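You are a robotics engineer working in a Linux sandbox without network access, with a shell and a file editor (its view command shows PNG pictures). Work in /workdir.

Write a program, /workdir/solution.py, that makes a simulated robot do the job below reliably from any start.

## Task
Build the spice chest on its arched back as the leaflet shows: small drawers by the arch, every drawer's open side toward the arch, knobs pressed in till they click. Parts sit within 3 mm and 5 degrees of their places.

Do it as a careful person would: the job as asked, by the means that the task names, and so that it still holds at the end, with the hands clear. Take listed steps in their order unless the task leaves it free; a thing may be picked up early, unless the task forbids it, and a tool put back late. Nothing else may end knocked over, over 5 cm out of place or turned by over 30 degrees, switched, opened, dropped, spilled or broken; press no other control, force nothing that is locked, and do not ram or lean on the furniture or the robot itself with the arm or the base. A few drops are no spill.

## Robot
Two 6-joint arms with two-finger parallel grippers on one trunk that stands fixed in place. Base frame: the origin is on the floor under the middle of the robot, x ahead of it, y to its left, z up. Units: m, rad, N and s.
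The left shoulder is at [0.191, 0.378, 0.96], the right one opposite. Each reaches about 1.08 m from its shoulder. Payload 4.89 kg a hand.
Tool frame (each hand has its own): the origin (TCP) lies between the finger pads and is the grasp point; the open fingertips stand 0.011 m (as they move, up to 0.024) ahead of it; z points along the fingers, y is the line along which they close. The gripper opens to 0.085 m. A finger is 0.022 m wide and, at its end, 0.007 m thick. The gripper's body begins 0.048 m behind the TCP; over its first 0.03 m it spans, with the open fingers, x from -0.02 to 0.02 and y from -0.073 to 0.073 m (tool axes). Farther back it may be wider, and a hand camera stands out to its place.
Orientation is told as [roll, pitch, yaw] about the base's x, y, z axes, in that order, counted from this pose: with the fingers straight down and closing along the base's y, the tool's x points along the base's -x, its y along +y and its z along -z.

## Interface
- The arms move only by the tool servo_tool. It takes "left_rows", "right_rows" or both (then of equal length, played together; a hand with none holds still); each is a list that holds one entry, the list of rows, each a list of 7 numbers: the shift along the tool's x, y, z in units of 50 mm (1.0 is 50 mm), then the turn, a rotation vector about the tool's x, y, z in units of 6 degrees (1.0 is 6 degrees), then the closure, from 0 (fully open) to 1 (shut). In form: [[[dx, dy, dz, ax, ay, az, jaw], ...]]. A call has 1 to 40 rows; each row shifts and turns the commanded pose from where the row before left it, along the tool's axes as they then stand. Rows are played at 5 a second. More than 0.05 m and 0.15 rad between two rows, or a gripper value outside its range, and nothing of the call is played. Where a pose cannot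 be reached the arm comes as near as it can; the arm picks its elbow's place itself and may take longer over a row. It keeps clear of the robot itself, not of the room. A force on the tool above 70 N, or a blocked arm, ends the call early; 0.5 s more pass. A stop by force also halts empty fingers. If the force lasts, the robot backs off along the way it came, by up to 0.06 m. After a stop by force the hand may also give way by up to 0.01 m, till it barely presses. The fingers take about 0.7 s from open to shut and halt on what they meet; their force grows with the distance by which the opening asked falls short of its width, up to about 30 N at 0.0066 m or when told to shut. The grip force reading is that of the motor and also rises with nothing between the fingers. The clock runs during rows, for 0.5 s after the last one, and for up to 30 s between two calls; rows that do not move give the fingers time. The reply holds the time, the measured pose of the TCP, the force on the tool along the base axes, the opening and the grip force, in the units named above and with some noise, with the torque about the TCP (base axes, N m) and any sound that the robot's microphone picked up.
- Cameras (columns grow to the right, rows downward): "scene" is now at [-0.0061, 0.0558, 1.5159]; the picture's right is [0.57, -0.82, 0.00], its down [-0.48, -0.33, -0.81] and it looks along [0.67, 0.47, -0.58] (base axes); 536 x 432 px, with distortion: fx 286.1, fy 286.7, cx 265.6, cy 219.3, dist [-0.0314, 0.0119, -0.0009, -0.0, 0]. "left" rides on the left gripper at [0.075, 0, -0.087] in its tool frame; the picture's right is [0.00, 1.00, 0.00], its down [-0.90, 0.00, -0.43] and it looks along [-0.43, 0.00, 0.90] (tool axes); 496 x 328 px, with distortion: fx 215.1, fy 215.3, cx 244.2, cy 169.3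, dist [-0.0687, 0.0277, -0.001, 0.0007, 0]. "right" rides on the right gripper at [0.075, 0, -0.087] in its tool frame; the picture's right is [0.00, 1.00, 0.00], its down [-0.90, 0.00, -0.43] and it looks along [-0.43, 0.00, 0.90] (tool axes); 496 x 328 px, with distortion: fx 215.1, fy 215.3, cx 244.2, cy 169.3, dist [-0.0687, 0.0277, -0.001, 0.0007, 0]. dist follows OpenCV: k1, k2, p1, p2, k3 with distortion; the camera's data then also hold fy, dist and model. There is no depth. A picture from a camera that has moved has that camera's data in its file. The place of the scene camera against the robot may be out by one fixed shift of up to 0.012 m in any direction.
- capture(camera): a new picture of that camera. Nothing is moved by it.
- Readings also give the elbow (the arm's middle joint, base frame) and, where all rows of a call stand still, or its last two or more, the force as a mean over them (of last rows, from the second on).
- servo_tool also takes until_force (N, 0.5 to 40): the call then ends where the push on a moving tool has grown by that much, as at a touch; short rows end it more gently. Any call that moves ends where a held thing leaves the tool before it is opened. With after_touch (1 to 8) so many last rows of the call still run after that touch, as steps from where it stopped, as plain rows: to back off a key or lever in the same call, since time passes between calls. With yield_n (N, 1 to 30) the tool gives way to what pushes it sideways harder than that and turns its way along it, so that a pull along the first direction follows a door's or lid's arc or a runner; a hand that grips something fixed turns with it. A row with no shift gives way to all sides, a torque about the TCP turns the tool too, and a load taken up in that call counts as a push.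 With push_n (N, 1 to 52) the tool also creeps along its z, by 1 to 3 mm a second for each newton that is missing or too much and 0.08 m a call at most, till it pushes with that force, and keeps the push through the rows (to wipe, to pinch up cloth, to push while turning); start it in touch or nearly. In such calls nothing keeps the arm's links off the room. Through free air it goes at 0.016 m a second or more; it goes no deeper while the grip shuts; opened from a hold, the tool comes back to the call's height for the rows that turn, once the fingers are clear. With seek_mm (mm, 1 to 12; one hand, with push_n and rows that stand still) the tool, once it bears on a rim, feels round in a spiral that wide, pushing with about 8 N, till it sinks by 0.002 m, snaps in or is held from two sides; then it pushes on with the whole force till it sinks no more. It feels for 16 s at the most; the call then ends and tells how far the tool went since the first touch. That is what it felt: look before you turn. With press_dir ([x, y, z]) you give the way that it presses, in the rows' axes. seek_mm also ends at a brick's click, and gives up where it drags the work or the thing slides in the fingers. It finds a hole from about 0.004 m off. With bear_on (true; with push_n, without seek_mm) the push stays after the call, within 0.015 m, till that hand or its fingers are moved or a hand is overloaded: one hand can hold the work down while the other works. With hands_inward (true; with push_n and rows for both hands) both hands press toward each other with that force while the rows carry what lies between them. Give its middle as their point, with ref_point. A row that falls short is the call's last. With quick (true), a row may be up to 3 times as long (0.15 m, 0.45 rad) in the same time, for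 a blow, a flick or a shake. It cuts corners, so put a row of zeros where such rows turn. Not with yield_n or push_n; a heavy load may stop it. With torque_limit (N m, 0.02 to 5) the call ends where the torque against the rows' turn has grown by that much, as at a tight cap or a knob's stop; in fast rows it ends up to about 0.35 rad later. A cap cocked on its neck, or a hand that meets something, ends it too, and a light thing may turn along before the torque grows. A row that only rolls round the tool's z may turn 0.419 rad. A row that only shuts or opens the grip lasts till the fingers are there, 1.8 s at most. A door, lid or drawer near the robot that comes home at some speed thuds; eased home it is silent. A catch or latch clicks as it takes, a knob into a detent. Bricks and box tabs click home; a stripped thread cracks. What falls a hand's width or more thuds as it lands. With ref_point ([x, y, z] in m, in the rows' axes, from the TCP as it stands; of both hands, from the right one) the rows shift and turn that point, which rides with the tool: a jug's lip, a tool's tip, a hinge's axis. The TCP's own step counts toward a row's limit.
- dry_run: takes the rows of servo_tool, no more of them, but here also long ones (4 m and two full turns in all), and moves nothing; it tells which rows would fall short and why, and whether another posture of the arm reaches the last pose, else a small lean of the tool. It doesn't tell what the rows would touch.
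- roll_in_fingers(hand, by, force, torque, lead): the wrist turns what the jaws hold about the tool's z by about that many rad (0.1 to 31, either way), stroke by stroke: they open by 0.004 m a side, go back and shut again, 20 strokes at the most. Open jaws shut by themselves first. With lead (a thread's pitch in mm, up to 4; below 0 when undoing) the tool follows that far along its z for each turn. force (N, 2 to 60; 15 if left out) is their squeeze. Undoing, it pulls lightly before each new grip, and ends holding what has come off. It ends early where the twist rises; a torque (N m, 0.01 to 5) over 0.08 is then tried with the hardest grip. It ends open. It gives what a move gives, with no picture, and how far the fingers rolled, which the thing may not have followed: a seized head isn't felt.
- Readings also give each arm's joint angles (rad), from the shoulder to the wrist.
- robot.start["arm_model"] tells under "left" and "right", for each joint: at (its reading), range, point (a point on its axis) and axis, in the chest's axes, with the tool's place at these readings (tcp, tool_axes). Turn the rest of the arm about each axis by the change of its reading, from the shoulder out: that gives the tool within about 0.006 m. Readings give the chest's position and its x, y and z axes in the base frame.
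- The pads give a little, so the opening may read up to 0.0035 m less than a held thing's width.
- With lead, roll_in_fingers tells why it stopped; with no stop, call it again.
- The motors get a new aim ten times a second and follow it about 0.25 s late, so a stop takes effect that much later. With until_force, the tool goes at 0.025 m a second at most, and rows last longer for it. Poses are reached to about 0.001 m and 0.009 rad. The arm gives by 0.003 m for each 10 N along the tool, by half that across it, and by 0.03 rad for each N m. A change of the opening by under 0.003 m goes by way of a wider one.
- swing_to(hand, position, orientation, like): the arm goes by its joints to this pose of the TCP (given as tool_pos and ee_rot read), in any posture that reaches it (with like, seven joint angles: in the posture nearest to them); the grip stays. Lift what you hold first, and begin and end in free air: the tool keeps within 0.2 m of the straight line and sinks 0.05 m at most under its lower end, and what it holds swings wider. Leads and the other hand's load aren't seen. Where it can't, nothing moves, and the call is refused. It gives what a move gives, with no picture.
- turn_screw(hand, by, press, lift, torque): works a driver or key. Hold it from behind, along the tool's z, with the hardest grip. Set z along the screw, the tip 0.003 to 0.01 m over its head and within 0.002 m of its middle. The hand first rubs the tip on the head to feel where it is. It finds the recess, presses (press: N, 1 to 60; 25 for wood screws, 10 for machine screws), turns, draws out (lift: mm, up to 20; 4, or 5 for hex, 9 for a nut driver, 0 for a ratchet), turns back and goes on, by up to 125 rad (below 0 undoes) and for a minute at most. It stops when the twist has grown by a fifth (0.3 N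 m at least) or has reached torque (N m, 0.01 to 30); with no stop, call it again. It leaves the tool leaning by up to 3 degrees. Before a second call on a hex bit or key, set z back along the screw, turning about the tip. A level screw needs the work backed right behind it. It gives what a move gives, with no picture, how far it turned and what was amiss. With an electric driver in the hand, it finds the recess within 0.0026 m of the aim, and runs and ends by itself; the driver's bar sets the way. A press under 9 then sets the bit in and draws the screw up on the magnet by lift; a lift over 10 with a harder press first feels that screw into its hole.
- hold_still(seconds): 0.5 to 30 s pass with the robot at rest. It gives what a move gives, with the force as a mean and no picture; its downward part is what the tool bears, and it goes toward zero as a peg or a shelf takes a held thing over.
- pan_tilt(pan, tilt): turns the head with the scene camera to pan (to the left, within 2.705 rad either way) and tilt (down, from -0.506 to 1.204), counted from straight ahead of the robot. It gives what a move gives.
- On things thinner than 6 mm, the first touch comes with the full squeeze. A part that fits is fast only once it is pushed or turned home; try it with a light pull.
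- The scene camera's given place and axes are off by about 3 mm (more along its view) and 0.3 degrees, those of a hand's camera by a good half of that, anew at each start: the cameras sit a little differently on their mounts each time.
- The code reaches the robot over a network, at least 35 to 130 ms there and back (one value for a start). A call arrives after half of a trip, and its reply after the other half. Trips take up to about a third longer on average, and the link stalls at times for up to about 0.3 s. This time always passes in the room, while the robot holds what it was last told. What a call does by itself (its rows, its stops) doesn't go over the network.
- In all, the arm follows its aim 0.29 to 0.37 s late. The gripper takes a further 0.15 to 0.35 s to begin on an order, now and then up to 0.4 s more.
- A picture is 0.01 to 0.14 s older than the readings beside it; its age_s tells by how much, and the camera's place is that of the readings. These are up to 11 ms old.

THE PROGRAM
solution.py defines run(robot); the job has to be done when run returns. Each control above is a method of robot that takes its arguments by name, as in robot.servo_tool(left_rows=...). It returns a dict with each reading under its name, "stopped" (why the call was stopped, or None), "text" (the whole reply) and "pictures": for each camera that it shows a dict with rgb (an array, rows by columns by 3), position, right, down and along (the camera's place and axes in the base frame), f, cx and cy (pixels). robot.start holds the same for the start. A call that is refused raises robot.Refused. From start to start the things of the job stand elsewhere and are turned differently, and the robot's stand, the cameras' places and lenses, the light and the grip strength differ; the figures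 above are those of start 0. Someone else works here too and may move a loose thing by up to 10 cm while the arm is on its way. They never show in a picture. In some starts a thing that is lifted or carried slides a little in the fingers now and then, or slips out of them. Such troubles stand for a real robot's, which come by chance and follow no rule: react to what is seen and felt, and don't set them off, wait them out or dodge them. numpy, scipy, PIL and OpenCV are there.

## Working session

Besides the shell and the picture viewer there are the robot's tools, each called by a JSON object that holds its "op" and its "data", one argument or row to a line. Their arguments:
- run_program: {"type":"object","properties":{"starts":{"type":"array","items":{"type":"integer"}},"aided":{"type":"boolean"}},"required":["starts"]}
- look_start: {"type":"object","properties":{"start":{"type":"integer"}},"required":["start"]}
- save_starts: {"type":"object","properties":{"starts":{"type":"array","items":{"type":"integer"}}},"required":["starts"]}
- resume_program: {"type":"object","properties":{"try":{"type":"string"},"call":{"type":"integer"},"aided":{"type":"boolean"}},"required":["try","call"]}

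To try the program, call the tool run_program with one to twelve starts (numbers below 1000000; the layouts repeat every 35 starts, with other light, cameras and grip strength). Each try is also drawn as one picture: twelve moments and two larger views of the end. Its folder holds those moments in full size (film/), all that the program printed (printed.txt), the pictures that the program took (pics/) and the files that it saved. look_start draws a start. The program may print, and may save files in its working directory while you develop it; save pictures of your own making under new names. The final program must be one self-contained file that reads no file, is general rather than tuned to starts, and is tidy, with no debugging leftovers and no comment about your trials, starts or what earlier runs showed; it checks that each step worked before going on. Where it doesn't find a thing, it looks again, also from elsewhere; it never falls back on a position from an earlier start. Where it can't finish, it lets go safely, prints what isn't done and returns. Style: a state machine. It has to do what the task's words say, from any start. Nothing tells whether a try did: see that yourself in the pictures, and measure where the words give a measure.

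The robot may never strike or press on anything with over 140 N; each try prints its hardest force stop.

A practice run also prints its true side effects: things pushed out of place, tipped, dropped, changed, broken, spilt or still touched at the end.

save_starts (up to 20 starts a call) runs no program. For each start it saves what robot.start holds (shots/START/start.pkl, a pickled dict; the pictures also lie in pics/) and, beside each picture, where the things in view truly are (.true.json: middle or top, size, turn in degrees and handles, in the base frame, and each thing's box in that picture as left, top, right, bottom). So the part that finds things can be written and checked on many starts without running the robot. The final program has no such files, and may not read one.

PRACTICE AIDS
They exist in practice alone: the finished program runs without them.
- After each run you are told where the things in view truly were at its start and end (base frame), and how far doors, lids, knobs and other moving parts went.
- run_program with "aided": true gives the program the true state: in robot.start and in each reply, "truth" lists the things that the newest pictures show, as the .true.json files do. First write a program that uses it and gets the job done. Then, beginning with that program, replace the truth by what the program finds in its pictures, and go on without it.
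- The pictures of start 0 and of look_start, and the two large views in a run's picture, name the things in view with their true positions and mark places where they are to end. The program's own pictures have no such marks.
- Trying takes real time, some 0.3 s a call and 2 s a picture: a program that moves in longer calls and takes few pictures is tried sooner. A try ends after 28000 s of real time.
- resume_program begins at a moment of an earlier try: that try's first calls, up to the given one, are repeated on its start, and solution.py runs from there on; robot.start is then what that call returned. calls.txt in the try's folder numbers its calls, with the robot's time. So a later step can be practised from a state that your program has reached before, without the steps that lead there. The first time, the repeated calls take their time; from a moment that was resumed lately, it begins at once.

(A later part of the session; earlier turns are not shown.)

```bash
cd /workdir && cat dev/src/65_strays.py dev/src/70_finding.py
```

```text
# --------------------------------------------------------------------------------------
# Guessing the pose of a box-like part that lies anyhow, from its straight edges.
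# --------------------------------------------------------------------------------------

BOX_EDGES = np.array([pair for pair in itertools.combinations(range(8), 2) if pair[0] ^ pair[1] in (1, 2, 4)])
SLANTS = 12


def spaced(ends, count):
    """Points spread evenly between pairs of ends."""
    t = (np.arange(count)[:, None] + 0.5) / count
    return ends[..., :1, :] * (1 - t) + ends[..., 1:, :] * t


def slant(ends):
    run = ends[..., 1, :] - ends[..., 0, :]
    return np.arctan2(run[..., 1], run[..., 0]) * SLANTS / np.pi


class Sketch:
    """The straight edges of one material in a picture that no known part accounts for."""

    def __init__(self, view, material, known):
        self.view, wood = view, view.maps[material]
        ends = [np.zeros((0, 2, 2))]
        for image in (16 * np.sqrt(view.rgb[..., 0]), 16 * np.sqrt(view.rgb[..., 2]), 120 * wood):
            large = cv2.resize(image.astype(np.uint8), None, fx=2, fy=2, interpolation=cv2.INTER_CUBIC)
            lines = cv2.createLineSegmentDetector(cv2.LSD_REFINE_STD, 0.6, 0.6, 1.0).detect(large)[0]
            if lines is not None:
                ends.append(lines.reshape(-1, 2, 2) / 2 - 0.25)
        ends = np.vstack(ends)
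        unexplained = view.free * cv2.dilate(wood, np.ones((5, 5)))
        for part in known:
            for u, v in visible_edges(part, view, boxes_of(known, part))[1]:
                cv2.circle(unexplained, (round(u), round(v)), 2, 0, -1)
        self.ends = ends[(norm(ends[:, 1] - ends[:, 0]) > 9) & (sample(unexplained, spaced(ends, 9)).mean(1) > 0.4)]
        drawn = np.ones((SLANTS,) + wood.shape, np.uint8)
        for (a, b), k in zip(self.ends.round().astype(int).tolist(), np.floor(slant(self.ends)).astype(int)):
            cv2.line(drawn[k % SLANTS], a, b, 0)
            cv2.line(drawn[(k + 1) % SLANTS], a, b, 0)
        self.distance = np.minimum([cv2.distanceTransform(layer, cv2.DIST_L2, 3) for layer in drawn], 99)

    def bears_out(self, ends, blur):
        """The share of each line, given by its ends' pixels, that runs along an edge of the sketch."""
        u, v = np.moveaxis(np.clip(spaced(ends, 5).round().astype(int), 0, self.view.size - 1), -1, 0)
        return np.exp(-0.5 * (self.distance[slant(ends).round().astype(int)[..., None] % SLANTS, v, u] / blur) ** 2).mean(-1)


def lines_in_space(sketches, centre, radius, floor, count):
    """The ends of the straight edges on which the sketches agree best."""
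    lines = [np.zeros((0, 2, 3))]
    for a, b in itertools.permutations([sketch for sketch in sketches if len(sketch.ends)], 2):
        rays, others = a.view.rays(a.ends), b.view.rays(b.ends)
        normals = np.cross(others[:, 0], others[:, 1])
        depths = normals @ (b.view.eye - a.view.eye) / (rays @ normals.T + 1e-12)
        ends = (a.view.eye + depths.transpose(2, 0, 1)[..., None] * rays).reshape(-1, 2, 3)
        within = (norm(ends[..., :2] - centre[:2]) < radius) & (np.abs(ends[..., 2] - floor - 0.095) < 0.1)
        ends = ends[within.all(1) & (np.abs(norm(ends[:, 1] - ends[:, 0]) - 0.11) < 0.095)]
        lines.append(ends[b.bears_out(b.view.project(ends), 1.2) > 0.5])
    lines = np.vstack(lines)
    agreed = sum(sketch.bears_out(sketch.view.project(lines), 1.2) ** 2 for sketch in sketches)
    lines, best = lines[np.argsort(-agreed - 8 * np.minimum(norm(lines[:, 1] - lines[:, 0]), 0.06))], []
    while len(lines) and len(best) < count:
        a, b = lines[0]
        best.append((a, b))
        lines = lines[norm(np.cross(lines - a, unit(b - a))).max(1) > 3 * MM]
    return best


def boxes_along(a, b, half):
    """Poses of a box with these half sizes that has one of its edges along the line from a to b."""
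    way, length = unit(b - a), norm(b - a)
    rolls = Rotation.from_rotvec(np.outer(np.arange(60) * np.pi / 30, way)).as_matrix() @ axes(way, UP + 1e-3)
    for k, side, end in itertools.product(range(3), (1, -1), (1, 0, -1)):
        own = np.roll(half, -k - 1)
        if own[2] > max(0.02, length / 2 - 4 * MM):
            poses = np.tile(np.eye(4), (len(rolls), 1, 1))
            poses[:, :3, :3] = np.roll(rolls, k + 1, 2)
            poses[:, :3, 3] = (a + b) / 2 + rolls @ (own[0], side * own[1], end * (own[2] - length / 2))
            yield from poses


def match_box(shape, views, centre, radius, floor, count, known):
    """The likeliest poses of a part that may lie or lean in any way."""
    sketches = [Sketch(view, shape.material, known) for view in views]
    lines = lines_in_space(sketches, centre, radius, floor, 30)
    poses = np.reshape([T for a, b in lines for T in boxes_along(a, b, shape.half)], (-1, 4, 4))
    poses = poses[poses[:, 2, 3] - np.abs(poses[:, 2, :3]) @ shape.half > floor - 6 * MM]
    points = poses[:, None, :3, 3] + (SIGNS * shape.half) @ poses[:, :3, :3].transpose(0, 2, 1)
    faces = SIGNS[BOX_EDGES].mean(1)
    score = np.zeros(len(poses))
    for sketch in sketches:
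        uv = sketch.view.project(points)
        eye = np.einsum("nk,nka->na", sketch.view.eye - poses[:, :3, 3], poses[:, :3, :3])
        weight = (faces * eye[:, None] > shape.half).any(2) * np.sqrt((faces == 0) @ shape.half)
        wood = sample(sketch.view.maps[shape.material], 0.65 * uv + 0.35 * uv.mean(1, keepdims=True)).mean(1)
        score += wood * (weight * sketch.bears_out(uv[:, BOX_EDGES], 2.5)).sum(1) / (weight.sum(1) + 1e-9)
    best = []
    for T in poses[np.argsort(-score)[:400]]:
        alike = any(norm(D[:3, 3]) < 0.012 and np.abs(D.diagonal()).min() > 0.97 for D in (inv(T) @ B for B in best))
        if len(best) < count and not alike and clearance([(T, shape.half)], boxes_of(known)) > -8 * MM:
            best.append(T)
    return best


# --------------------------------------------------------------------------------------
# Finding the parts.
# --------------------------------------------------------------------------------------

LONG_BOARDS = (PLAIN, GROOVED, SHELF, SIDE)
FAMILIES = ((BACK,), LONG_BOARDS, (DIVIDER,), (WIDE,), (SMALL,), (BLOCK,), (KNOB,))
LOOK_ALIKE = {SIDE: (0, np.pi), GROOVED: (0, np.pi), SHELF: (0, np.pi), SMALL: (0, QUARTER)}
STANDING_KNOB = pose((0, 0, 15 * MM))
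SUNK_KNOB = pose((0, 0, 15 * MM - STEM_LENGTH))
LYING_KNOB = pose((0, 0, 8 * MM), turn(X * np.radians(76)))  # with its stem toward +y
UPTURNED_KNOB = pose((0, 0, 15 * MM), turn(X * np.pi))
SURE, FOUND, LOST = 0.75, 0.6, 0.4  # shares of support
CERTAIN = 5  # evidence, in edge samples
SEATED = 2 * MM  # a part that seems to stand no higher than this is home
RISEN = 7 * MM  # more than a bevel can deceive by


class Plane:
    """A level square of the room, as the pictures show it from above."""

    def __init__(self, centre, radius, z, cell=2 * MM):
        ticks = np.arange(-radius, radius, cell, dtype=np.float32)
        x, y = np.meshgrid(float(centre[0]) + ticks, float(centre[1]) + ticks)
        self.points, self.cell, self.z = np.stack([x, y, np.full_like(x, z)], -1), cell, z

    def seen(self, view):
        """Each cell's pixel, and how much this picture counts there."""
        uv = view.project(self.points).astype(np.float32)
        return uv, (sample(view.free, uv) > 0.99) / norm(self.points - view.eye).astype(np.float32) ** 2

    def vacant(self, boxes):
        """1 where none of the boxes stands at this height."""
        mask = np.ones(self.points.shape[:2], np.uint8)
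        for points in (corners([box]) for box in boxes):
            if points[:, 2].max() > self.z - 8 * MM:
                cells = (points[:, :2] - self.points[0, 0, :2]) / self.cell
                cv2.fillConvexPoly(mask, cv2.convexHull(cells.round().astype(np.int32)), 0)
        return mask


def match_outline(shape, views, centre, radius, z, count, taken):
    """The likeliest poses of an upright part whose frame is at height z, by its upper rim."""
    edges = shape.edges[shape.edges[:, 2, 2] > 0.9]
    rim, outward = edges[:, 0], edges[:, 4]
    extent = norm(rim[:, :2]).max()
    plane = Plane(centre, radius + extent + 0.01, z + rim[0, 2])
    angles = np.arange(8, dtype=np.float32) * np.float32(np.pi / 8)
    edge, wood, seen = 0, 0, 0.2
    for view in views:
        uv, weight = plane.seen(view)
        image = cv2.GaussianBlur(np.log(sample(view.rgb, uv) + 20), (0, 0), 0.6)
        gx, gy = cv2.Sobel(image, -1, 1, 0), cv2.Sobel(image, -1, 0, 1)
        straight, slanted = (gx * gx - gy * gy).sum(2), 2 * (gx * gy).sum(2)
        lines = (np.sqrt(np.maximum(straight * np.cos(2 * a) + slanted * np.sin(2 * a), 0)) for a in angles)
        edge = edge + np.stack([cv2.dilate(ramp(line, 0.3, 1.2), np.ones((2, 2))) for line in lines]) * weight
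        wood, seen = wood + sample(view.maps[shape.material], uv) * weight, seen + weight
    edge, wood = (edge / seen).reshape(8, -1), wood / seen * plane.vacant(taken)
    near = norm(plane.points[..., :2] - centre[:2]) < radius
    start, wood = np.flatnonzero((cv2.dilate(wood, np.ones((7, 7))) > 0.5) & near), wood.ravel()
    order = np.argsort(np.arange(len(rim)) * 0.618 % 1)[:72]
    found = []
    for yaw in np.arange(0, 2 * np.pi if shape is BACK else np.pi, min(0.1, 4 * MM / extent)):
        points, normals = rim @ turn(UP * yaw).T, outward @ turn(UP * yaw).T
        on, inside = (np.round(p[:, :2] / plane.cell).astype(int) @ (1, len(near))
                      for p in (points, points - 4 * MM * normals))
        bins = np.round(np.arctan2(normals[:, 1], normals[:, 0]) / angles[1]).astype(int) % 8
        cells, score = start, np.zeros(len(start))
        for batch, keep in zip(np.split(order, (14, 30)), (1500, 300, 25)):
            score = score + sum(edge[bins[i], cells + on[i]] * wood[cells + inside[i]] for i in batch)
            best = np.argsort(-score)[:keep]
            cells, score = cells[best], score[best]
        found += [(s / len(order), cell, yaw) for s, cell in zip(score, cells)]
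    poses = []
    for score, cell, yaw in sorted(found, reverse=True):
        x, y, _ = plane.points.reshape(-1, 3)[cell]
        if score < 0.2 or len(poses) == count:
            break
        if all(norm(T[:2, 3] - (x, y)) > 0.02 for T in poses):
            poses.append(flat_pose(x, y, z, yaw))
    return poses


def match_heads(views, centre, radius, z, count, taken):
    """The middles of round walnut patches at height z."""
    plane = Plane(centre, radius, z)
    wood, seen = 0, 0.2
    for view in views:
        uv, weight = plane.seen(view)
        wood, seen = wood + sample(view.maps["walnut"], uv) * weight, seen + weight
    wood = (wood / seen) ** 2
    blob = (cv2.GaussianBlur(wood, (0, 0), 2.5) - cv2.GaussianBlur(wood, (0, 0), 8)) * plane.vacant(taken)
    peaks = (blob == cv2.dilate(blob, np.ones((11, 11)))) & (blob > 0.22)
    points = plane.points[peaks][np.argsort(-blob[peaks])]
    return points[np.any([~hidden(view.eye, points, taken) for view in views], 0)][:count]


def knob_guesses(bench, views, centre, radius, count):
    """Poses in which a knob may stand or lie, on the table or on top of something."""
    taken = bench.others()
    solid = boxes_of(part for part in bench.parts if part.shape is not KNOB) + bench.rack
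    floors = {0, 2 * BLOCK.half[2]} | (set() if bench.unseen else {BACK_THICKNESS, RACK_HEIGHT, BACK_THICKNESS + DEPTH})
    for floor, rest in itertools.product(floors, (STANDING_KNOB, SUNK_KNOB, LYING_KNOB, UPTURNED_KNOB)):
        if floor < 0.02 and rest is SUNK_KNOB:
            continue
        head = apply(rest, UP * KNOB_HEAD)
        for point in match_heads(views, centre, radius, bench.z + floor + head[2], count, taken):
            borne = hidden(point, [point - UP * (head[2] + 4 * MM)], solid)[0]
            if borne or not floor or (rest is SUNK_KNOB and bench.missing[BLOCK] and not bench.unseen):
                yield flat_pose(*point[:2], bench.z + floor) @ shifted(rest, -head * (1, 1, 0))


def guesses(bench, shape, views, centre, radius, count, known):
    """Poses in which a part of this shape may be beside the known parts, each with how far it may be off."""
    if shape is KNOB:
        return [(T, on_bench(0.02, 0.5 * MM)) for T in knob_guesses(bench, views, centre, radius, count)]
    height = BACK_THICKNESS if shape is BACK else shape.half[2] + RACK_FLOOR * (shape in BOARDS)
    upright = match_outline(shape, views, centre, radius, bench.z + height, count, boxes_of(known))
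    found = [(T, on_bench(0.02, 0.2 * MM, 0.002)) for T in upright]
    if shape in BOARDS + DRAWERS and not bench.unseen:
        found += [(T, anyhow()) for T in match_box(shape, views, centre, radius, bench.z, 2 * count, known)]
    return found


def closest(views, point, count=4):
    """The views that show this point best."""
    def cost(view):
        shown = sample(view.free, view.project(point + 0.03 * SIGNS)).mean()
        return norm(view.eye - point) / (shown + 0.05)

    return sorted(views, key=cost)[:count]


def is_lying_knob(shape, T):
    return shape is KNOB and abs(T[2, 2]) < 0.5


def match_silhouette(poses, views):
    """Of these poses of a knob, each shifted about, the one whose outline best parts walnut from all else."""
    shifts = np.array([(x, y, 0) for x, y in itertools.product(np.arange(-5, 6) * 1.5 * MM, repeat=2)])
    scores = np.zeros((len(poses), len(shifts)))
    for (score, T), view, side in itertools.product(zip(scores, poses), views, (1, -1)):
        edges = KNOB.edges_from(local(T, view.eye))
        points = apply(T, edges[:, 0] + 0.2 * side * edges[:, 3]) + shifts[:, None]
        score += side * sample(view.maps["walnut"], view.project(points)).mean(1)
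    best = np.unravel_index(scores.argmax(), scores.shape)
    return shifted(poses[best[0]], shifts[best[1]])


def near_misses(shape, T, views):
    """T itself, and poses whose edges are easily mistaken for those at T."""
    if is_lying_knob(shape, T):
        middle = apply(T, UP * KNOB_HEAD / 2)
        return [T, match_silhouette([turned_about(T, middle, UP * yaw) for yaw in np.arange(24) * np.pi / 12], views)]
    if shape in LONG_BOARDS:
        return [T @ pose(X * shift * MM) for shift in (0, -3, 3, -6, 6)]
    return [T]


def best_match(shape, poses, spread, views, blockers, reaches=(3, 1.5)):
    """The part that fits best, starting from each of these poses, and its support."""
    parts = [Part(shape, T) for T in poses]
    for part in parts:
        fit({part: spread}, views, blockers=blockers, reaches=reaches)
    return max(((part, support(part, views, blockers)) for part in parts), key=lambda pair: pair[1].score)


def best_spin(shape, T, spread, views, blockers):
    """A part of this shape near T, slid along and turned the way that fits best, and its support."""
    T = T if T[2, 2] > 0 or shape is KNOB else T @ FLIPS[2]
    if shape in (*LONG_BOARDS, WIDE):
        slid = (T @ pose(X * shift * MM) for shift in range(-26, 27, 2))
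        T = max(slid, key=lambda T: support(Part(shape, T), views, blockers).score)
    poses = [spun(near, spin) for near in near_misses(shape, T, views) for spin in LOOK_ALIKE.get(shape, (0,))]
    return best_match(shape, poses, spread, views, blockers)


def sightings(bench, shapes, views, centre, radius):
    """For each spot where one of these look-alike shapes shows, the best fit of each of them there."""
    rated, sure = [], []
    for guessed in dict.fromkeys(shapes):
        for T, spread in guesses(bench, guessed, closest(views, centre), centre, radius,
                                 len(shapes) - len(sure) + 2, bench.parts + sure):
            if len(sure) == len(shapes):
                break
            near, blockers = closest(views, T[:3, 3]), boxes_of(bench.parts + sure) + bench.rack
            shown = sum(sample(view.free, view.project(apply(T, corners(guessed.boxes)))).mean() for view in near)
            if shown < 1.7 or overlaps(Part(guessed, T), sure):
                continue
            if guessed is not KNOB:
                T = best_match(guessed, [spun(T, yaw) for yaw in (0, -0.04, 0.04)], spread, near, blockers, (4, 2))[0].T
            kinds = {shape: best_spin(shape, T, spread, near, blockers) for shape in set(shapes)}
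            part, seen = max(kinds.values(), key=lambda pair: pair[1].score)
            rated.append((part, seen, kinds))
            sure += [part] * (seen.share > SURE and seen.count > 200)
    found = {}
    for part, seen, kinds in sorted(rated, key=lambda entry: -entry[1].score):
        if seen.share > FOUND and seen.score > 10 and not overlaps(part, bench.parts + list(found)):
            found[part] = [kinds[shape] for shape in shapes]
    return list(found.values())


def identify(bench, views, centre, radius):
    """Adds to the bench the missing parts that the views show near the centre."""
    for family in FAMILIES:
        shapes = [shape for shape in family for _ in range(bench.missing[shape])]
        if shapes and (bench.rack or KNOB not in family):
            table = sightings(bench, shapes, views, centre, radius)
            scores = np.reshape([[seen.score for _, seen in row] for row in table], (-1, len(shapes)))
            for row, column in zip(*linear_sum_assignment(-scores)):
                part = table[row][column][0]
                bench.add(part)
                orient(part, closest(views, part.p), bench.others(part) + bench.rack)


def overlaps(part, parts):
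    for other in parts:
        allowed = 12 * MM if (part.shape is KNOB) != (other.shape is KNOB) else 7 * MM
        if clearance(part.boxes[:1], other.boxes[:1]) < -allowed:
            return True
    return False


def hollowness(drawer, side, view, blockers):
    """Evidence, from -1 to 1, that this long face is open: its rim and the inner walls differ in shade."""
    half, sight = drawer.shape.half, local(drawer.T, view.eye)
    spots = np.array(list(itertools.product(np.linspace(-1, 1, 31) * (half[0] - 2 * MM), [side * half[1]],
                                            np.arange(-26, 31, 2) * MM)))
    rays, points = spots - sight, apply(drawer.T, spots)
    zone = ((np.sign(rays) * (half - 4 * MM) - spots) / rays).argmin(1)
    zone[(zone == 0) & (rays[:, 0] > 0)] = 3
    inset = np.minimum(half[0] - np.abs(spots[:, 0]), (half[2] - spots[:, 2]) / 2.4)
    zone[inset < 6 * MM], zone[inset < 2.5 * MM] = -1, 4
    uv = view.project(points)
    zone[(sample(view.free, uv) < 0.99) | hidden(view.eye, points, blockers)] = -1
    shades = [np.median(np.log(sample(view.rgb, uv)[zone == k, 1] + 6)) for k in range(5) if (zone == k).sum() > 8]
    if len(shades) < 2:
        return 0.0
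    level = ramp(-unit(sight)[2], -0.75, -0.6)  # seen steeply, an open face may well look shut
    weight = ramp(side * unit(sight)[1], 0.3, 0.7) * ramp(-norm(sight), -0.45, -0.25) * max(level, 0.08)
    return weight * np.clip((np.ptp(shades) - 0.28 - 0.17 * level) / 0.15, -1, 1)


def orient(part, views, blockers):
    """Turns the part's frame the way round that its grooves, holes and open side show. Tells whether it did."""
    if part.shape not in WRONG_FLIPS:
        return False
    for i, flip in enumerate(FLIPS):
        trial = Part(part.shape, part.T @ flip)
        part.evidence[i] += support(trial, views, blockers).score
        if part.shape in DRAWERS:
            part.evidence[i] += 20 * sum(side * hollowness(trial, side, view, blockers)
                                         for view in views for side in (1, -1))
    if part.certainty >= 0:
        return False
    best = max(WRONG_FLIPS[part.shape], key=lambda i: part.evidence[i] + FLIPS[i][2, 2])
    part.T, part.evidence = part.T @ FLIPS[best], part.evidence[np.arange(4) ^ best]
    return True


def review(bench, views):
    """Forgets the loose parts that the views show to be gone, and gives them."""
    gone = []
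    for part in bench.loose(*BOARDS, *DRAWERS, BLOCK, KNOB):
        trial, blockers = Part(part.shape, part.T), bench.others(part) + bench.rack
        near = [view for view in closest(views, part.p) if norm(view.eye - part.p) < 0.42]
        if support(trial, near, blockers).count > 60:
            fit({trial: on_bench(3 * MM)}, near, blockers=blockers, reaches=(3, 1.5))
            if support(trial, near, blockers).share < LOST:
                bench.parts.remove(part)
                gone.append(part)
    return gone


def best_fit(part, poses, spread, views, blockers):
    """The support and the pose of the best fit from these poses; the first is kept unless another is clearly better."""
    best, seen = best_match(part.shape, poses[:1], spread, views, blockers, (2.5, 1.5))
    to_beat = seen.score + 3 + 0.02 * seen.count

    def consider(starts, reaches):
        nonlocal best, seen, to_beat
        other, other_seen = best_match(part.shape, starts, spread, views, blockers, reaches)
        if other_seen.score > to_beat:
            best, seen, to_beat = other, other_seen, other_seen.score

    for T in poses:
        consider([T], (7, 3.5, 1.5))
        if seen.share > SURE:
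            break
    consider(near_misses(part.shape, best.T, views), (3, 1.5))
    return seen, best.T


def fit_in_hand(bench, part, views):
    """Fits a held part, which may have slid or swung between the pads. Gives its support."""
    arm = part.carrier
    slides = itertools.product((0, -0.012, 0.012), (0, 0.01), (0, -0.1, 0.1, -0.22, 0.22))
    poses = [arm.T @ pose((x, 0, z), turn(Y * pitch)) @ part.offset for x, z, pitch in slides]
    seen, T = best_fit(part, poses[:1] if part.shape is KNOB else poses, in_hand(arm), views, bench.others(part))
    if seen.share > LOST:
        part.T = T
    return seen


def fit_chest(bench, views, loose=None, reaches=(6, 3, 1.5, 1.5)):
    """Fits the chest as far as it is built, and these parts with it. Gives its support."""
    back, loose = bench.back, loose or {}
    back.T = flat_pose(*back.p[:2], bench.z + BACK_THICKNESS, heading(back.T[:3, 0]))
    fixed = [part for part in bench.built if part not in loose]
    fit({**loose, back: on_bench(4 * MM, 0.3 * MM, 0.001)}, views, fixed, bench.others(back, *fixed, *loose), reaches)
    shares, counts = np.array([support(part, views, bench.others(part)) for part in [back] + fixed]).T
    return Support(shares @ counts / (counts.sum() + 1), counts.sum())


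def find_chest(bench, views):
    """Fits the chest where it was, or wherever it has been moved to. Gives its support."""
    back, rated = bench.back, []
    for T in [back.T] + match_outline(BACK, views, back.p, 0.15, back.p[2], 3, []):
        back.T = T
        rated.append((fit_chest(bench, views), back.T))
    seen, back.T = max(rated, key=lambda pair: max(pair[0].share, LOST))
    return seen


def stands_proud(bench, part, place, views):
    """How far a part that was built in stands above its place, or None if it is not there."""
    home = min(place_poses(bench.back.T, place), key=lambda T: norm(rotvec(inv(T) @ part.T)))
    ends = part.shape.half * [(-1, 0, 1), (1, 0, 1)]
    poses = [shifted(home, UP * height) for height in np.arange(0, place.entry, 8 * MM)]
    if part.shape.half[0] > 0.05:
        poses += [home @ pose(UP * ends[1, 0] * abs(pitch), turn(Y * pitch)) for pitch in np.linspace(-0.42, 0.42, 8)]
    seen, T = best_fit(part, poses, on_bench(2 * MM, 2 * MM, 0.015), views, bench.others(part))
    off = local(home, apply(T, ends)) - ends
    aside = np.abs(off.mean(0)) - 0.04 * part.shape.half
    if seen.share < LOST or aside[:2].max() > 3.5 * MM or np.ptp(off[:, 2]) > 0.02:
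        return None
    high = off[:, 2].max()
    part.T = T if high > SEATED else home
    return high
```

```bash
cd /workdir && cat dev/src/80_grasps.py; cat dev/head.py; cat dev/hooks.py dev/trace.py
```

```text
# --------------------------------------------------------------------------------------
# Choosing grasps, free spots and the place of work.
# --------------------------------------------------------------------------------------

# T: the tool's pose in the part's frame; play: by how much the width may differ
Hold = namedtuple("Hold", "T width depth cost play")
Grip = namedtuple("Grip", "part arm hold")
SLACK = 18 * MM  # by which the fingers open wider than a part
STAND_OFF = 0.04  # from where a hand takes a last look at a part
# What the fingers take up beside the outer boards, in the chest's frame.
FINGER_ROOM = [(pose(UP * DEPTH), np.array(half)) for half in ((0.133, 0.04, 0.03), (0.04, 0.095, 0.03))]


def holds_about(pad, approach, closing, width, depth, tilts, cost=0.0, play=2 * MM):
    """Holds with the pads' middles at `pad` and the hand leaning about the line of closing."""
    holds = []
    for tilt, sign in itertools.product({*tilts, *(-t for t in tilts)}, (1, -1)):
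        z = turn(closing * tilt) @ approach
        T = pose(pad + z * (depth / 2 - fingertip(width)), axes(z, sign * closing))
        holds.append(Hold(T, width, depth, cost + abs(tilt), play))
    return holds


@functools.lru_cache(maxsize=None)
def building_holds(shape):
    """Holds from above, with which the part can go into its place."""
    if shape is KNOB:
        holds = [hold for a in np.arange(16) * np.pi / 16
                 for depth, tilts in ((14 * MM, (0, 0.19, 0.38, 0.57)), (9 * MM, (0.8, 0.95, 1.1)))
                 for hold in holds_about(UP * KNOB_HEAD, -UP, direction(a), 20.5 * MM, depth, tilts)]
        return holds + [hold._replace(T=hold.T @ pose(X * aside * MM), cost=hold.cost + 0.6)
                        for hold in holds if hold.cost < 0.4 for aside in (5.5, -5.5)]
    depth = 12 * MM if shape in DRAWERS else 28 * MM
    pad = UP * (DEPTH - depth) / 2
    return [hold for closing in ((Y, X) if shape is SMALL else (Y,))
            for hold in holds_about(pad, -UP, closing, 2 * shape.half @ closing, depth, np.arange(5) * 0.14)]


@functools.lru_cache(maxsize=None)
def any_holds(shape):
    """Holds from all sides, for a part that cannot be taken from above."""
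    holds = list(building_holds(shape))
    if shape is KNOB:
        for a, (rest, height, tilts) in itertools.product(np.arange(8) * np.pi / 8, (
                (LYING_KNOB, 7 * MM, (0, 0.12)), (LYING_KNOB, 10 * MM, (0.2, 0.4)), (UPTURNED_KNOB, 21 * MM, (0.7, 0.9)))):
            width = 15 * MM if rest is UPTURNED_KNOB else (20 + 10 * np.sin(a)) * MM
            pad = np.array([0, -7 * MM * np.cos(a) ** 4 * (rest is LYING_KNOB), height])
            for shift in (0, 6 * MM, -6 * MM):
                holds += [hold._replace(T=inv(rest) @ hold.T @ pose(X * shift)) for hold in holds_about(
                    pad, -UP, direction(a), width, 8 * MM, tilts, 30 * width + 100 * abs(shift), 8 * MM)]
        return holds
    for (closing, axis, along), sign in itertools.product(itertools.permutations(np.eye(3)), (1, -1)):
        width, through, span = 2 * shape.half @ closing, 2 * shape.half @ axis, max(0, shape.half @ along - 12 * MM)
        if width < OPEN - 0.01:
            shifts = np.linspace(-span, span, 1 + 2 * int(np.ceil(span / 0.03)))
            for depth, shift in itertools.product({min(through - 2 * MM, 18 * MM), min(through - 4 * MM, 10 * MM)}, shifts):
                pad = along * shift - sign * axis * (through - depth) / 2
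                holds += holds_about(pad, sign * axis, closing, width, depth, (0, 0.3, 0.6), 0.5 + 3 * abs(shift) - 20 * depth)
    return holds


def opening(hold):
    return min(OPEN, hold.width + SLACK)


def backed_off(T, by):
    return T @ pose((0, 0, -by))


def release_height(shape, offset, width):
    """How far above home a part is let go: the fingers cannot follow a drawer into the chest."""
    if shape not in DRAWERS:
        return 0.0
    return DEPTH / 2 + 2 * MM - local(offset, corners(hand_boxes(round(width, 3))))[:, 2].min()


def usable(bench, grip, T, rise=0.025):
    """Whether the hand can come and go with this grip on the part at T, and lift it by `rise`."""
    part, arm, hold = grip
    tool = T @ hold.T
    poses = [tool, backed_off(tool, hold.depth + 8 * MM), shifted(tool, UP * rise)]
    if not all(arm.reaches(at, 0.006) for at in poses):
        return False
    obstacles = bench.obstacles(arm, [part])
    return all(clearance(arm.boxes(at, width), obstacles, 0.01) > 1.2 * MM
               for at, width in zip([tool] + poses, (hold.width, opening(hold), opening(hold), hold.width)))


def awkwardness(bench, arm, tool):
    """Grows with a stretched arm, a wound-up wrist, and a hand that juts toward the far side."""
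    spare, spin, _ = arm.posture(tool)
    outward = tool[:3, :3].T @ bench.frame[:3, 0]
    return 4 * max(0, 0.03 - spare) + 0.3 * max(0, abs(spin) - 2.5) + 0.03 * (outward[0] + abs(outward[1]))


def grips(bench, part, holds, attempt=0):
    """The grips with which the part can be taken as it lies, the easiest first; later attempts vary the order."""
    def cost(grip):
        effort = grip.hold.cost + awkwardness(bench, grip.arm, part.T @ grip.hold.T)
        return effort + 0.6 * norm(grip.arm.base - part.p) + 0.1 * max(0, attempt - 1) * chance.random()

    chance = np.random.default_rng(attempt)
    downward = [hold for hold in holds if (part.T @ hold.T)[2, 2] < -0.1]
    options = [Grip(part, arm, hold) for arm in bench.rig.arms for hold in downward]
    return (grip for grip in sorted(options, key=cost) if usable(bench, grip, part.T))


def best_goal(bench, grip, goals, height=0.0, rise=0.025):
    """The easiest of the goals over which the part can be let go at this height, or None."""
    goals = sorted(goals, key=lambda T: awkwardness(bench, grip.arm, T @ grip.hold.T))
    return next((T for T in goals if usable(bench, grip, shifted(T, UP * height), rise)), None)


def goal_in_chest(bench, grip, place):
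    """The pose in which the part can be put into its place with this grip, or None."""
    part, _, hold = grip
    height = release_height(part.shape, inv(hold.T), hold.width) + MM
    if abs(hold.T[0, 3]) > 0.03 or hold.T[2, 2] > -0.3 or hold.play > 3 * MM or height > 0.04:
        return None
    return best_goal(bench, grip, place_poses(bench.back.T, place), height, place.entry + 0.016 - height)


def goal_on_table(bench, grip, spots):
    """The pose in which the part can be left on the first of these spots that will do, or None."""
    heights = (0, 8 * MM) if grip.part.shape is KNOB else (0,)
    goals = (best_goal(bench, grip, poses, height) for poses in spots for height in heights)
    return next((goal for goal in goals if goal is not None), None)


def swept(hold):
    """The room that a hand takes up as it comes to this hold, in the part's frame."""
    stages = ((0, hold.width), (0, opening(hold)), (hold.depth + STAND_OFF, opening(hold)))
    return [box for by, width in stages for box in moved_boxes(backed_off(hold.T, by), hand_boxes(round(width, 3)))]


def meeting_poses(bench, left, right):
    """Poses over the table for a part that the left and the right hand hold in these ways."""
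    left, right = (backed_off(hold.T, 0.25)[:3, 3] for hold in (left, right))
    between = axes(-UP, Y) @ axes(1e-6 - left - right, left - right).T
    for height, x, pitch, roll, yaw in itertools.product(
            (0.17, 0.25), (-0.08, -0.14), (-0.5, 0, -1, -1.5), (0, 0.5, -0.5), (0, 0.5, -0.5)):
        yield bench.frame @ pose((x, 0, height), turn(UP * yaw) @ turn(X * roll) @ turn(Y * pitch) @ between)


def handover(bench, grip, place):
    """Where to hold the part up, and the grip with which the other hand takes it to its place; or None."""
    part, giver, hold = grip
    taken = swept(hold)
    for other in sorted(building_holds(part.shape), key=lambda other: other.cost) if part.shape is not KNOB else ():
        onward = Grip(part, giver.other, other)
        if clearance(taken, swept(other), 0.01) < 6 * MM or goal_in_chest(bench, onward, place) is None:
            continue
        for T in meeting_poses(bench, *((hold, other) if giver is bench.rig.left else (other, hold))):
            if all(arm.reaches(backed_off(T @ own.T, by), 0.02) for _, arm, own in (grip, onward) for by in (0, 0.07)):
                a, b = (arm.boxes(T @ own.T, opening(own)) for _, arm, own in (grip, onward))
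                if min(clearance(a[-LINKS:], b), clearance(a, b[-LINKS:]),
                       clearance(a + b + Part(part.shape, T).boxes, bench.obstacles(giver, [part]))) > 2 * ROOM:
                    return T, onward
    return None


def fingertips_over(bench, arm, point):
    """A free pose with the closed fingertips a little above the point, or None."""
    for lean, spin in itertools.product((0, 0.2, 0.4), (0, 0.8, -0.8, 1.6)):
        R = turn(UP * arm.bearing(point)) @ turn(-Y * lean) @ turn(UP * spin) @ FINGERS_DOWN
        over = shifted(backed_off(pose(point, R), fingertip(0)), UP * 0.015)
        if arm.reaches(over) and clearance(arm.boxes(shifted(over, -UP * 0.008), 0), bench.obstacles(arm)) > 0:
            return over
    return None


def free_spots(bench, part, avoid=()):
    """Spots of the table with room for the part and a hand, the handiest first, each as its resting poses."""
    taken = bench.others(part) + bench.rack + list(avoid)
    size = np.array([part.shape.half[1], part.shape.half[0], 0.1])
    arm, spots, chosen = bench.nearest_arm(part.p), [], []
    for x, y in itertools.product(np.arange(-0.12, 0.2, 0.02), np.arange(-0.6, 0.5, 0.02)):
        T = bench.frame @ pose((x, y, 0))
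        if bench.on_table(corners([(T, size)]), 0.04 if part.shape is KNOB else -0.02):
            room = clearance([(T, size)], taken, 0.07)
            if room > 0.02:
                spots.append((abs(norm(T[:3, 3] - arm.base) - 0.7) + 0.2 * norm(T[:3, 3] - part.p) - 5 * room, T))
    for _, T in sorted(spots, key=lambda spot: spot[0]):
        if len(chosen) < 6 and all(norm(T[:3, 3] - other[:3, 3]) > 0.05 for other in chosen):
            chosen.append(T)
    return [resting_poses(part.shape, spot) for spot in chosen]


def resting_poses(shape, spot):
    """Ways to leave a part on a spot from which it is easy to take again."""
    if shape is KNOB:
        rests = [STANDING_KNOB] + [flat_pose(0, 0, 0, yaw - QUARTER) @ LYING_KNOB for yaw in (0, 0.6, -0.6)]
        return [spun(spot @ rest, roll) for rest in rests for roll in np.arange(16) * np.pi / 8]
    yaws = np.arange(4) * QUARTER if shape is SMALL else (QUARTER, -QUARTER)
    return [spot @ flat_pose(0, 0, shape.half[2], yaw) for yaw in yaws]


def shortfall(bench, back_pose):
    """By how much the arms fall short of building at ease on a back that lies here."""
    worst = 0.0
    for place in LEAFLET:
        over = pose(apply(back_pose, (place.x, place.y, DEPTH + place.entry + 0.02)), FINGERS_DOWN)
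        wanted = 0.025 if place.shape in BOARDS else -0.025
        for arm in {bench.nearest_arm(part.p) for part in bench.loose(place.shape)}:
            worst = max(worst, wanted - arm.posture(over)[0])
    return worst


def work_place(bench):
    """Where the back should lie to be within reach, the room needed for that, and the parts in the way."""
    back = bench.back
    fixed = bench.rack + boxes_of(bench.loose(*BOARDS, BLOCK))
    options = []
    for x, y in itertools.product(np.arange(-16, 4) * 0.015, np.arange(-10, 11) * 0.015):
        shift = bench.frame[:3, :3] @ (x, y, 0)
        goal = shifted(back.T, shift)
        way = [Part(BACK, shifted(back.T, shift * t)).boxes[0] for t in (1, 0.75, 0.5, 0.25)]
        room = moved_boxes(goal, FINGER_ROOM)

        def hinders(boxes):
            return (clearance(way, boxes) < min(0.007, clearance(back.boxes, boxes) - MM)
                    or clearance(room, boxes) < (0.01 if shift.any() else 0.003))

        if not shift.any() or (bench.on_table(corners(way[:1]), -0.03) and not hinders(fixed)):
            in_the_way = [part for part in bench.loose(*DRAWERS, KNOB)
                          if clearance(way[:1], part.boxes) < (0.02 if shift.any() else 0.012) or hinders(part.boxes)]
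            cramped = max(0, 0.035 - clearance(way[:1], fixed)) + hinders(fixed)
            cost = 20 * (shortfall(bench, goal) + cramped) + 0.4 * len(in_the_way) + norm(shift)
            options.append((cost + 0.2 * shift.any(), goal, way + room, in_the_way))
    return min(options, key=lambda option: option[0])[1:]


import os
os.environ['OPENBLAS_NUM_THREADS']='1'
# ---- dev hooks
import pickle, time, os
_T0=time.time()
def log(*a):
    with np.printoptions(precision=2,suppress=True,linewidth=200):
        with open('log.txt','a') as f: print(*a,file=f)
class Spy:
    def __init__(s,robot):
        s._r=robot; s.start=robot.start; s.Refused=robot.Refused; s.n=0; s.last={k:v for k,v in robot.start.items() if k!='pictures'}; s.rig=None
        pickle.dump(s.last,open('first.pkl','wb'))
    def __getattr__(s,name):
        f=getattr(s._r,name)
        def call(**k):
            try: l=f(**k)
            except s.Refused as e: log('  REFUSED',name,e); raise
            s.n+=1
            if name=='capture':
                p=dict(l['pictures'][k['camera']]); rgb=p.pop('rgb'); cv2.imwrite(f'c{s.n:03d}.png',np.asarray(rgb)[...,::-1])
                pickle.dump({'camera':k['camera'],'picture':p,'last':s.last,'truth':l.get('truth'),'mounts':[a.mount for a in s.rig.arms],'state':dev_state()},open(f'c{s.n:03d}.pkl','wb'))
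                log(f'  #{s.n} capture',k['camera'])
            elif 't' in l:
                s.last={a:b for a,b in l.items() if a not in('pictures','truth')}
                opt={a:b for a,b in k.items() if not a.endswith('_rows')}
                extra={a:b for a,b in l.items() if not a.startswith(('left_','right_','chest','head','left j','right j','stopped')) and a not in('t','text','pictures','truth')}
                o=''
                for h in('left','right'):
                    if h+'_rows' in k: o+=f" {h[0].upper()}x{len(k[h+'_rows'][0])} {l[h+'_tool_pos']} {l[h+'_ee_rot']} F{l.get(h+'_mean force',l[h+'_force'])} w{l[h+'_gripper_width']}"
                log(f"  #{s.n} t{l['t']} r{time.time()-_T0:.0f}"+('' if name=='servo_tool' else name)+o.replace(', ',','),opt or '',(l['stopped'] or '')[:110],extra or '')
            return l
        return call
_JOB=[]
def dev_state():
    return _JOB[0].dev_state() if _JOB else None
_init=Rig.__init__
def _rig_init(self,robot):
    _init(self,robot)
    if isinstance(robot,Spy): robot.rig=self
Rig.__init__=_rig_init
def show(T): return '(%.1f %.1f %.1f) yaw %.2f tilt %.2f'%(*(T[:3,3]*1e3),np.degrees(heading(T[:3,0])),np.degrees(angle_between(T[:3,2],UP)))
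def dev6(A,B):
    D=inv(A)@B; return '[%.1f %.1f %.1f]mm [%.0f %.0f %.0f]mrad'%(*(D[:3,3]*1e3),*(rotvec(D)*1e3))
_binit=Bench.__init__
def _bench_init(self,rig):
    _binit(self,rig); _JOB[:]=[self]
Bench.__init__=_bench_init
Bench.dev_state=lambda s:{'frame':s.frame,'fixtures':(s.rack,s.outline,s.unseen),'parts':[(p.shape.name,p.T,'back' if isinstance(p.carrier,Part) else p.carrier and p.carrier.name) for p in s.parts]}
def resume_bench(robot,run,n):
    d=pickle.load(open(f'/workdir/runs/{run}/c{n:03d}.pkl','rb')); first=pickle.load(open(f'/workdir/runs/{run}/first.pkl','rb'))
    robot.start={**first,**d['last'],**robot.start}
    robot=Spy(robot); rig=Rig(robot); rig.left.mount,rig.right.mount=d['mounts']
    SH={s.name:s for s in BOARDS+DRAWERS+(BACK,BLOCK,KNOB)}
    now=rig.readings; rig.readings=d['last']
    b=Bench(rig); st=d['state']; b.frame=st['frame']
    if isinstance(st['fixtures'],tuple): b.rack,b.outline,b.unseen=st['fixtures']
    b.parts=[Part(SH[n],T) for n,T,c in st['parts']]
    for p,(n,T,c) in zip(b.parts,st['parts']):
        if c: p.ride(b.back if c=='back' else getattr(rig,c))
    rig.readings=now
    for a in rig.arms: a.set_jaw(0 if b.carried_by(a) else a.width)
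    return b
# ---- dev tracing of the state machine
import builtins,traceback
def print(*a,**k):
    builtins.print(*a,**k)
    if not k: log('!!',*a)
def _wrap(cls,name,after=None):
    f=getattr(cls,name)
    @functools.wraps(f)
    def g(self,*a,**k):
        if after is None:
            log('>>',name,self.place and self.place.shape.name,'cpu%.0f'%time.process_time())
            if name in('choose','recover','carry','check','dispatch'): _snap(self,name)
            if name==STOP_AT: return None
        r=f(self,*a,**k)
        if after: after(self,r,*a)
        return r
    setattr(cls,name,g)
class _P(pickle.Pickler):
    def persistent_id(s,o):
        if isinstance(o,Shape): return ('shape',o.name)
        if isinstance(o,Spy): return ('robot',)
        if isinstance(o,type) and globals().get(o.__name__) is o and o.__module__==__name__: return ('cls',o.__name__)
class _U(pickle.Unpickler):
    def persistent_load(s,i): return s.robot if i[0]=='robot' else globals()[i[1]] if i[0]=='cls' else {h.name:h for h in KIT}[i[1]]
def _snap(job,name):
    r=job.rig.readings; job.rig.readings={k:v for k,v in r.items() if k!='pictures'}
    with open(f's{job.rig.robot.n:03d}_{name}.job','wb') as f: _P(f).dump(job)
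STOP_AT=None; RESUME=None
for _n,_f in list(vars(Assembly).items()):
    if callable(_f) and not isinstance(_f,staticmethod) and _f.__code__.co_argcount==1 and _n not in('run','report','note_rack','grasp','check_grip','let_go','count_trouble','last_look','close_in'): _wrap(Assembly,_n)
_wrap(Bench,'add',lambda s,r,p:log('   found',p.shape.name,show(p.T)))
_wrap(Assembly,'measure',lambda s,r,v:log('   at',dev6(s.home,s.held.part.T),'slid',dev6(inv(s.held.hold.T),s.held.part.offset),'chest',show(s.bench.back.T)[:30],'sup %.2f %d'%support(s.held.part,v,s.bench.others(s.held.part)),'%.2f %d'%_FC[0]))
_sp=stands_proud
def stands_proud(b,p,pl,v):
    r=_sp(b,p,pl,v); log('   sits',p.shape.name[:8],r and round(r*1e3,1),_BF[0],'chest %.2f'%_FC[0][0]); return r
_bf=best_fit; _BF=[0]
def best_fit(p,poses,*a,**k):
    r=_bf(p,poses,*a,**k); _BF[0]=dev6(poses[0],r[1])+' sup %.2f %d'%r[0]; return r
_wrap(Assembly,'lower_to',lambda s,r,*a:log('   h',dev6(s.home,s.held.part.T),'*' if r else ''))
_wrap(Assembly,'grasp',lambda s,r:log('   grasped',s.held.part.shape.name,s.held.arm.name,'cost %.2f'%s.held.hold.cost,show(s.held.part.T),'w',s.held.arm.width,_BF[0]))
_fc=fit_chest; _FC=[0]
def fit_chest(*a,**k):
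    r=_fc(*a,**k); _FC[0]=r; return r
_fi=find_chest
def find_chest(*a,**k):
    r=_fi(*a,**k); _FC[0]=r; return r
_or=orient
def orient(p,*a):
    r=_or(p,*a)
    if p.shape in WRONG_FLIPS: log('   orient flip',r,p.evidence-p.evidence[0],show(p.T))
    return r
def run(robot):
    cv2.setNumThreads(1)
    try:
        if RESUME:
            first=pickle.load(open(os.path.dirname(RESUME)+'/first.pkl','rb')); robot.start={**first,**robot.start}
            u=_U(open(RESUME,'rb')); u.robot=Spy(robot); job=u.load(); u.robot.rig=job.rig; u.robot.last=job.rig.readings; _JOB[:]=[job.bench]
            u.robot.n=int(os.path.basename(RESUME)[1:].split('_')[0])
            fresh=Assembly(u.robot); u.robot.rig=job.rig; _JOB[:]=[job.bench]
            for a,b in((job,fresh),(job.bench,fresh.bench),(job.rig,fresh.rig),*zip(job.rig.arms,fresh.rig.arms)):
                for k,v in vars(b).items(): vars(a).setdefault(k,v)
            job.locate=getattr(job,os.path.basename(RESUME)[:-4].split('_',1)[1])
        else: job=Assembly(Spy(robot))
        job.run()
    except Exception as e: log(traceback.format_exc()); builtins.print('CRASH',repr(e))
```

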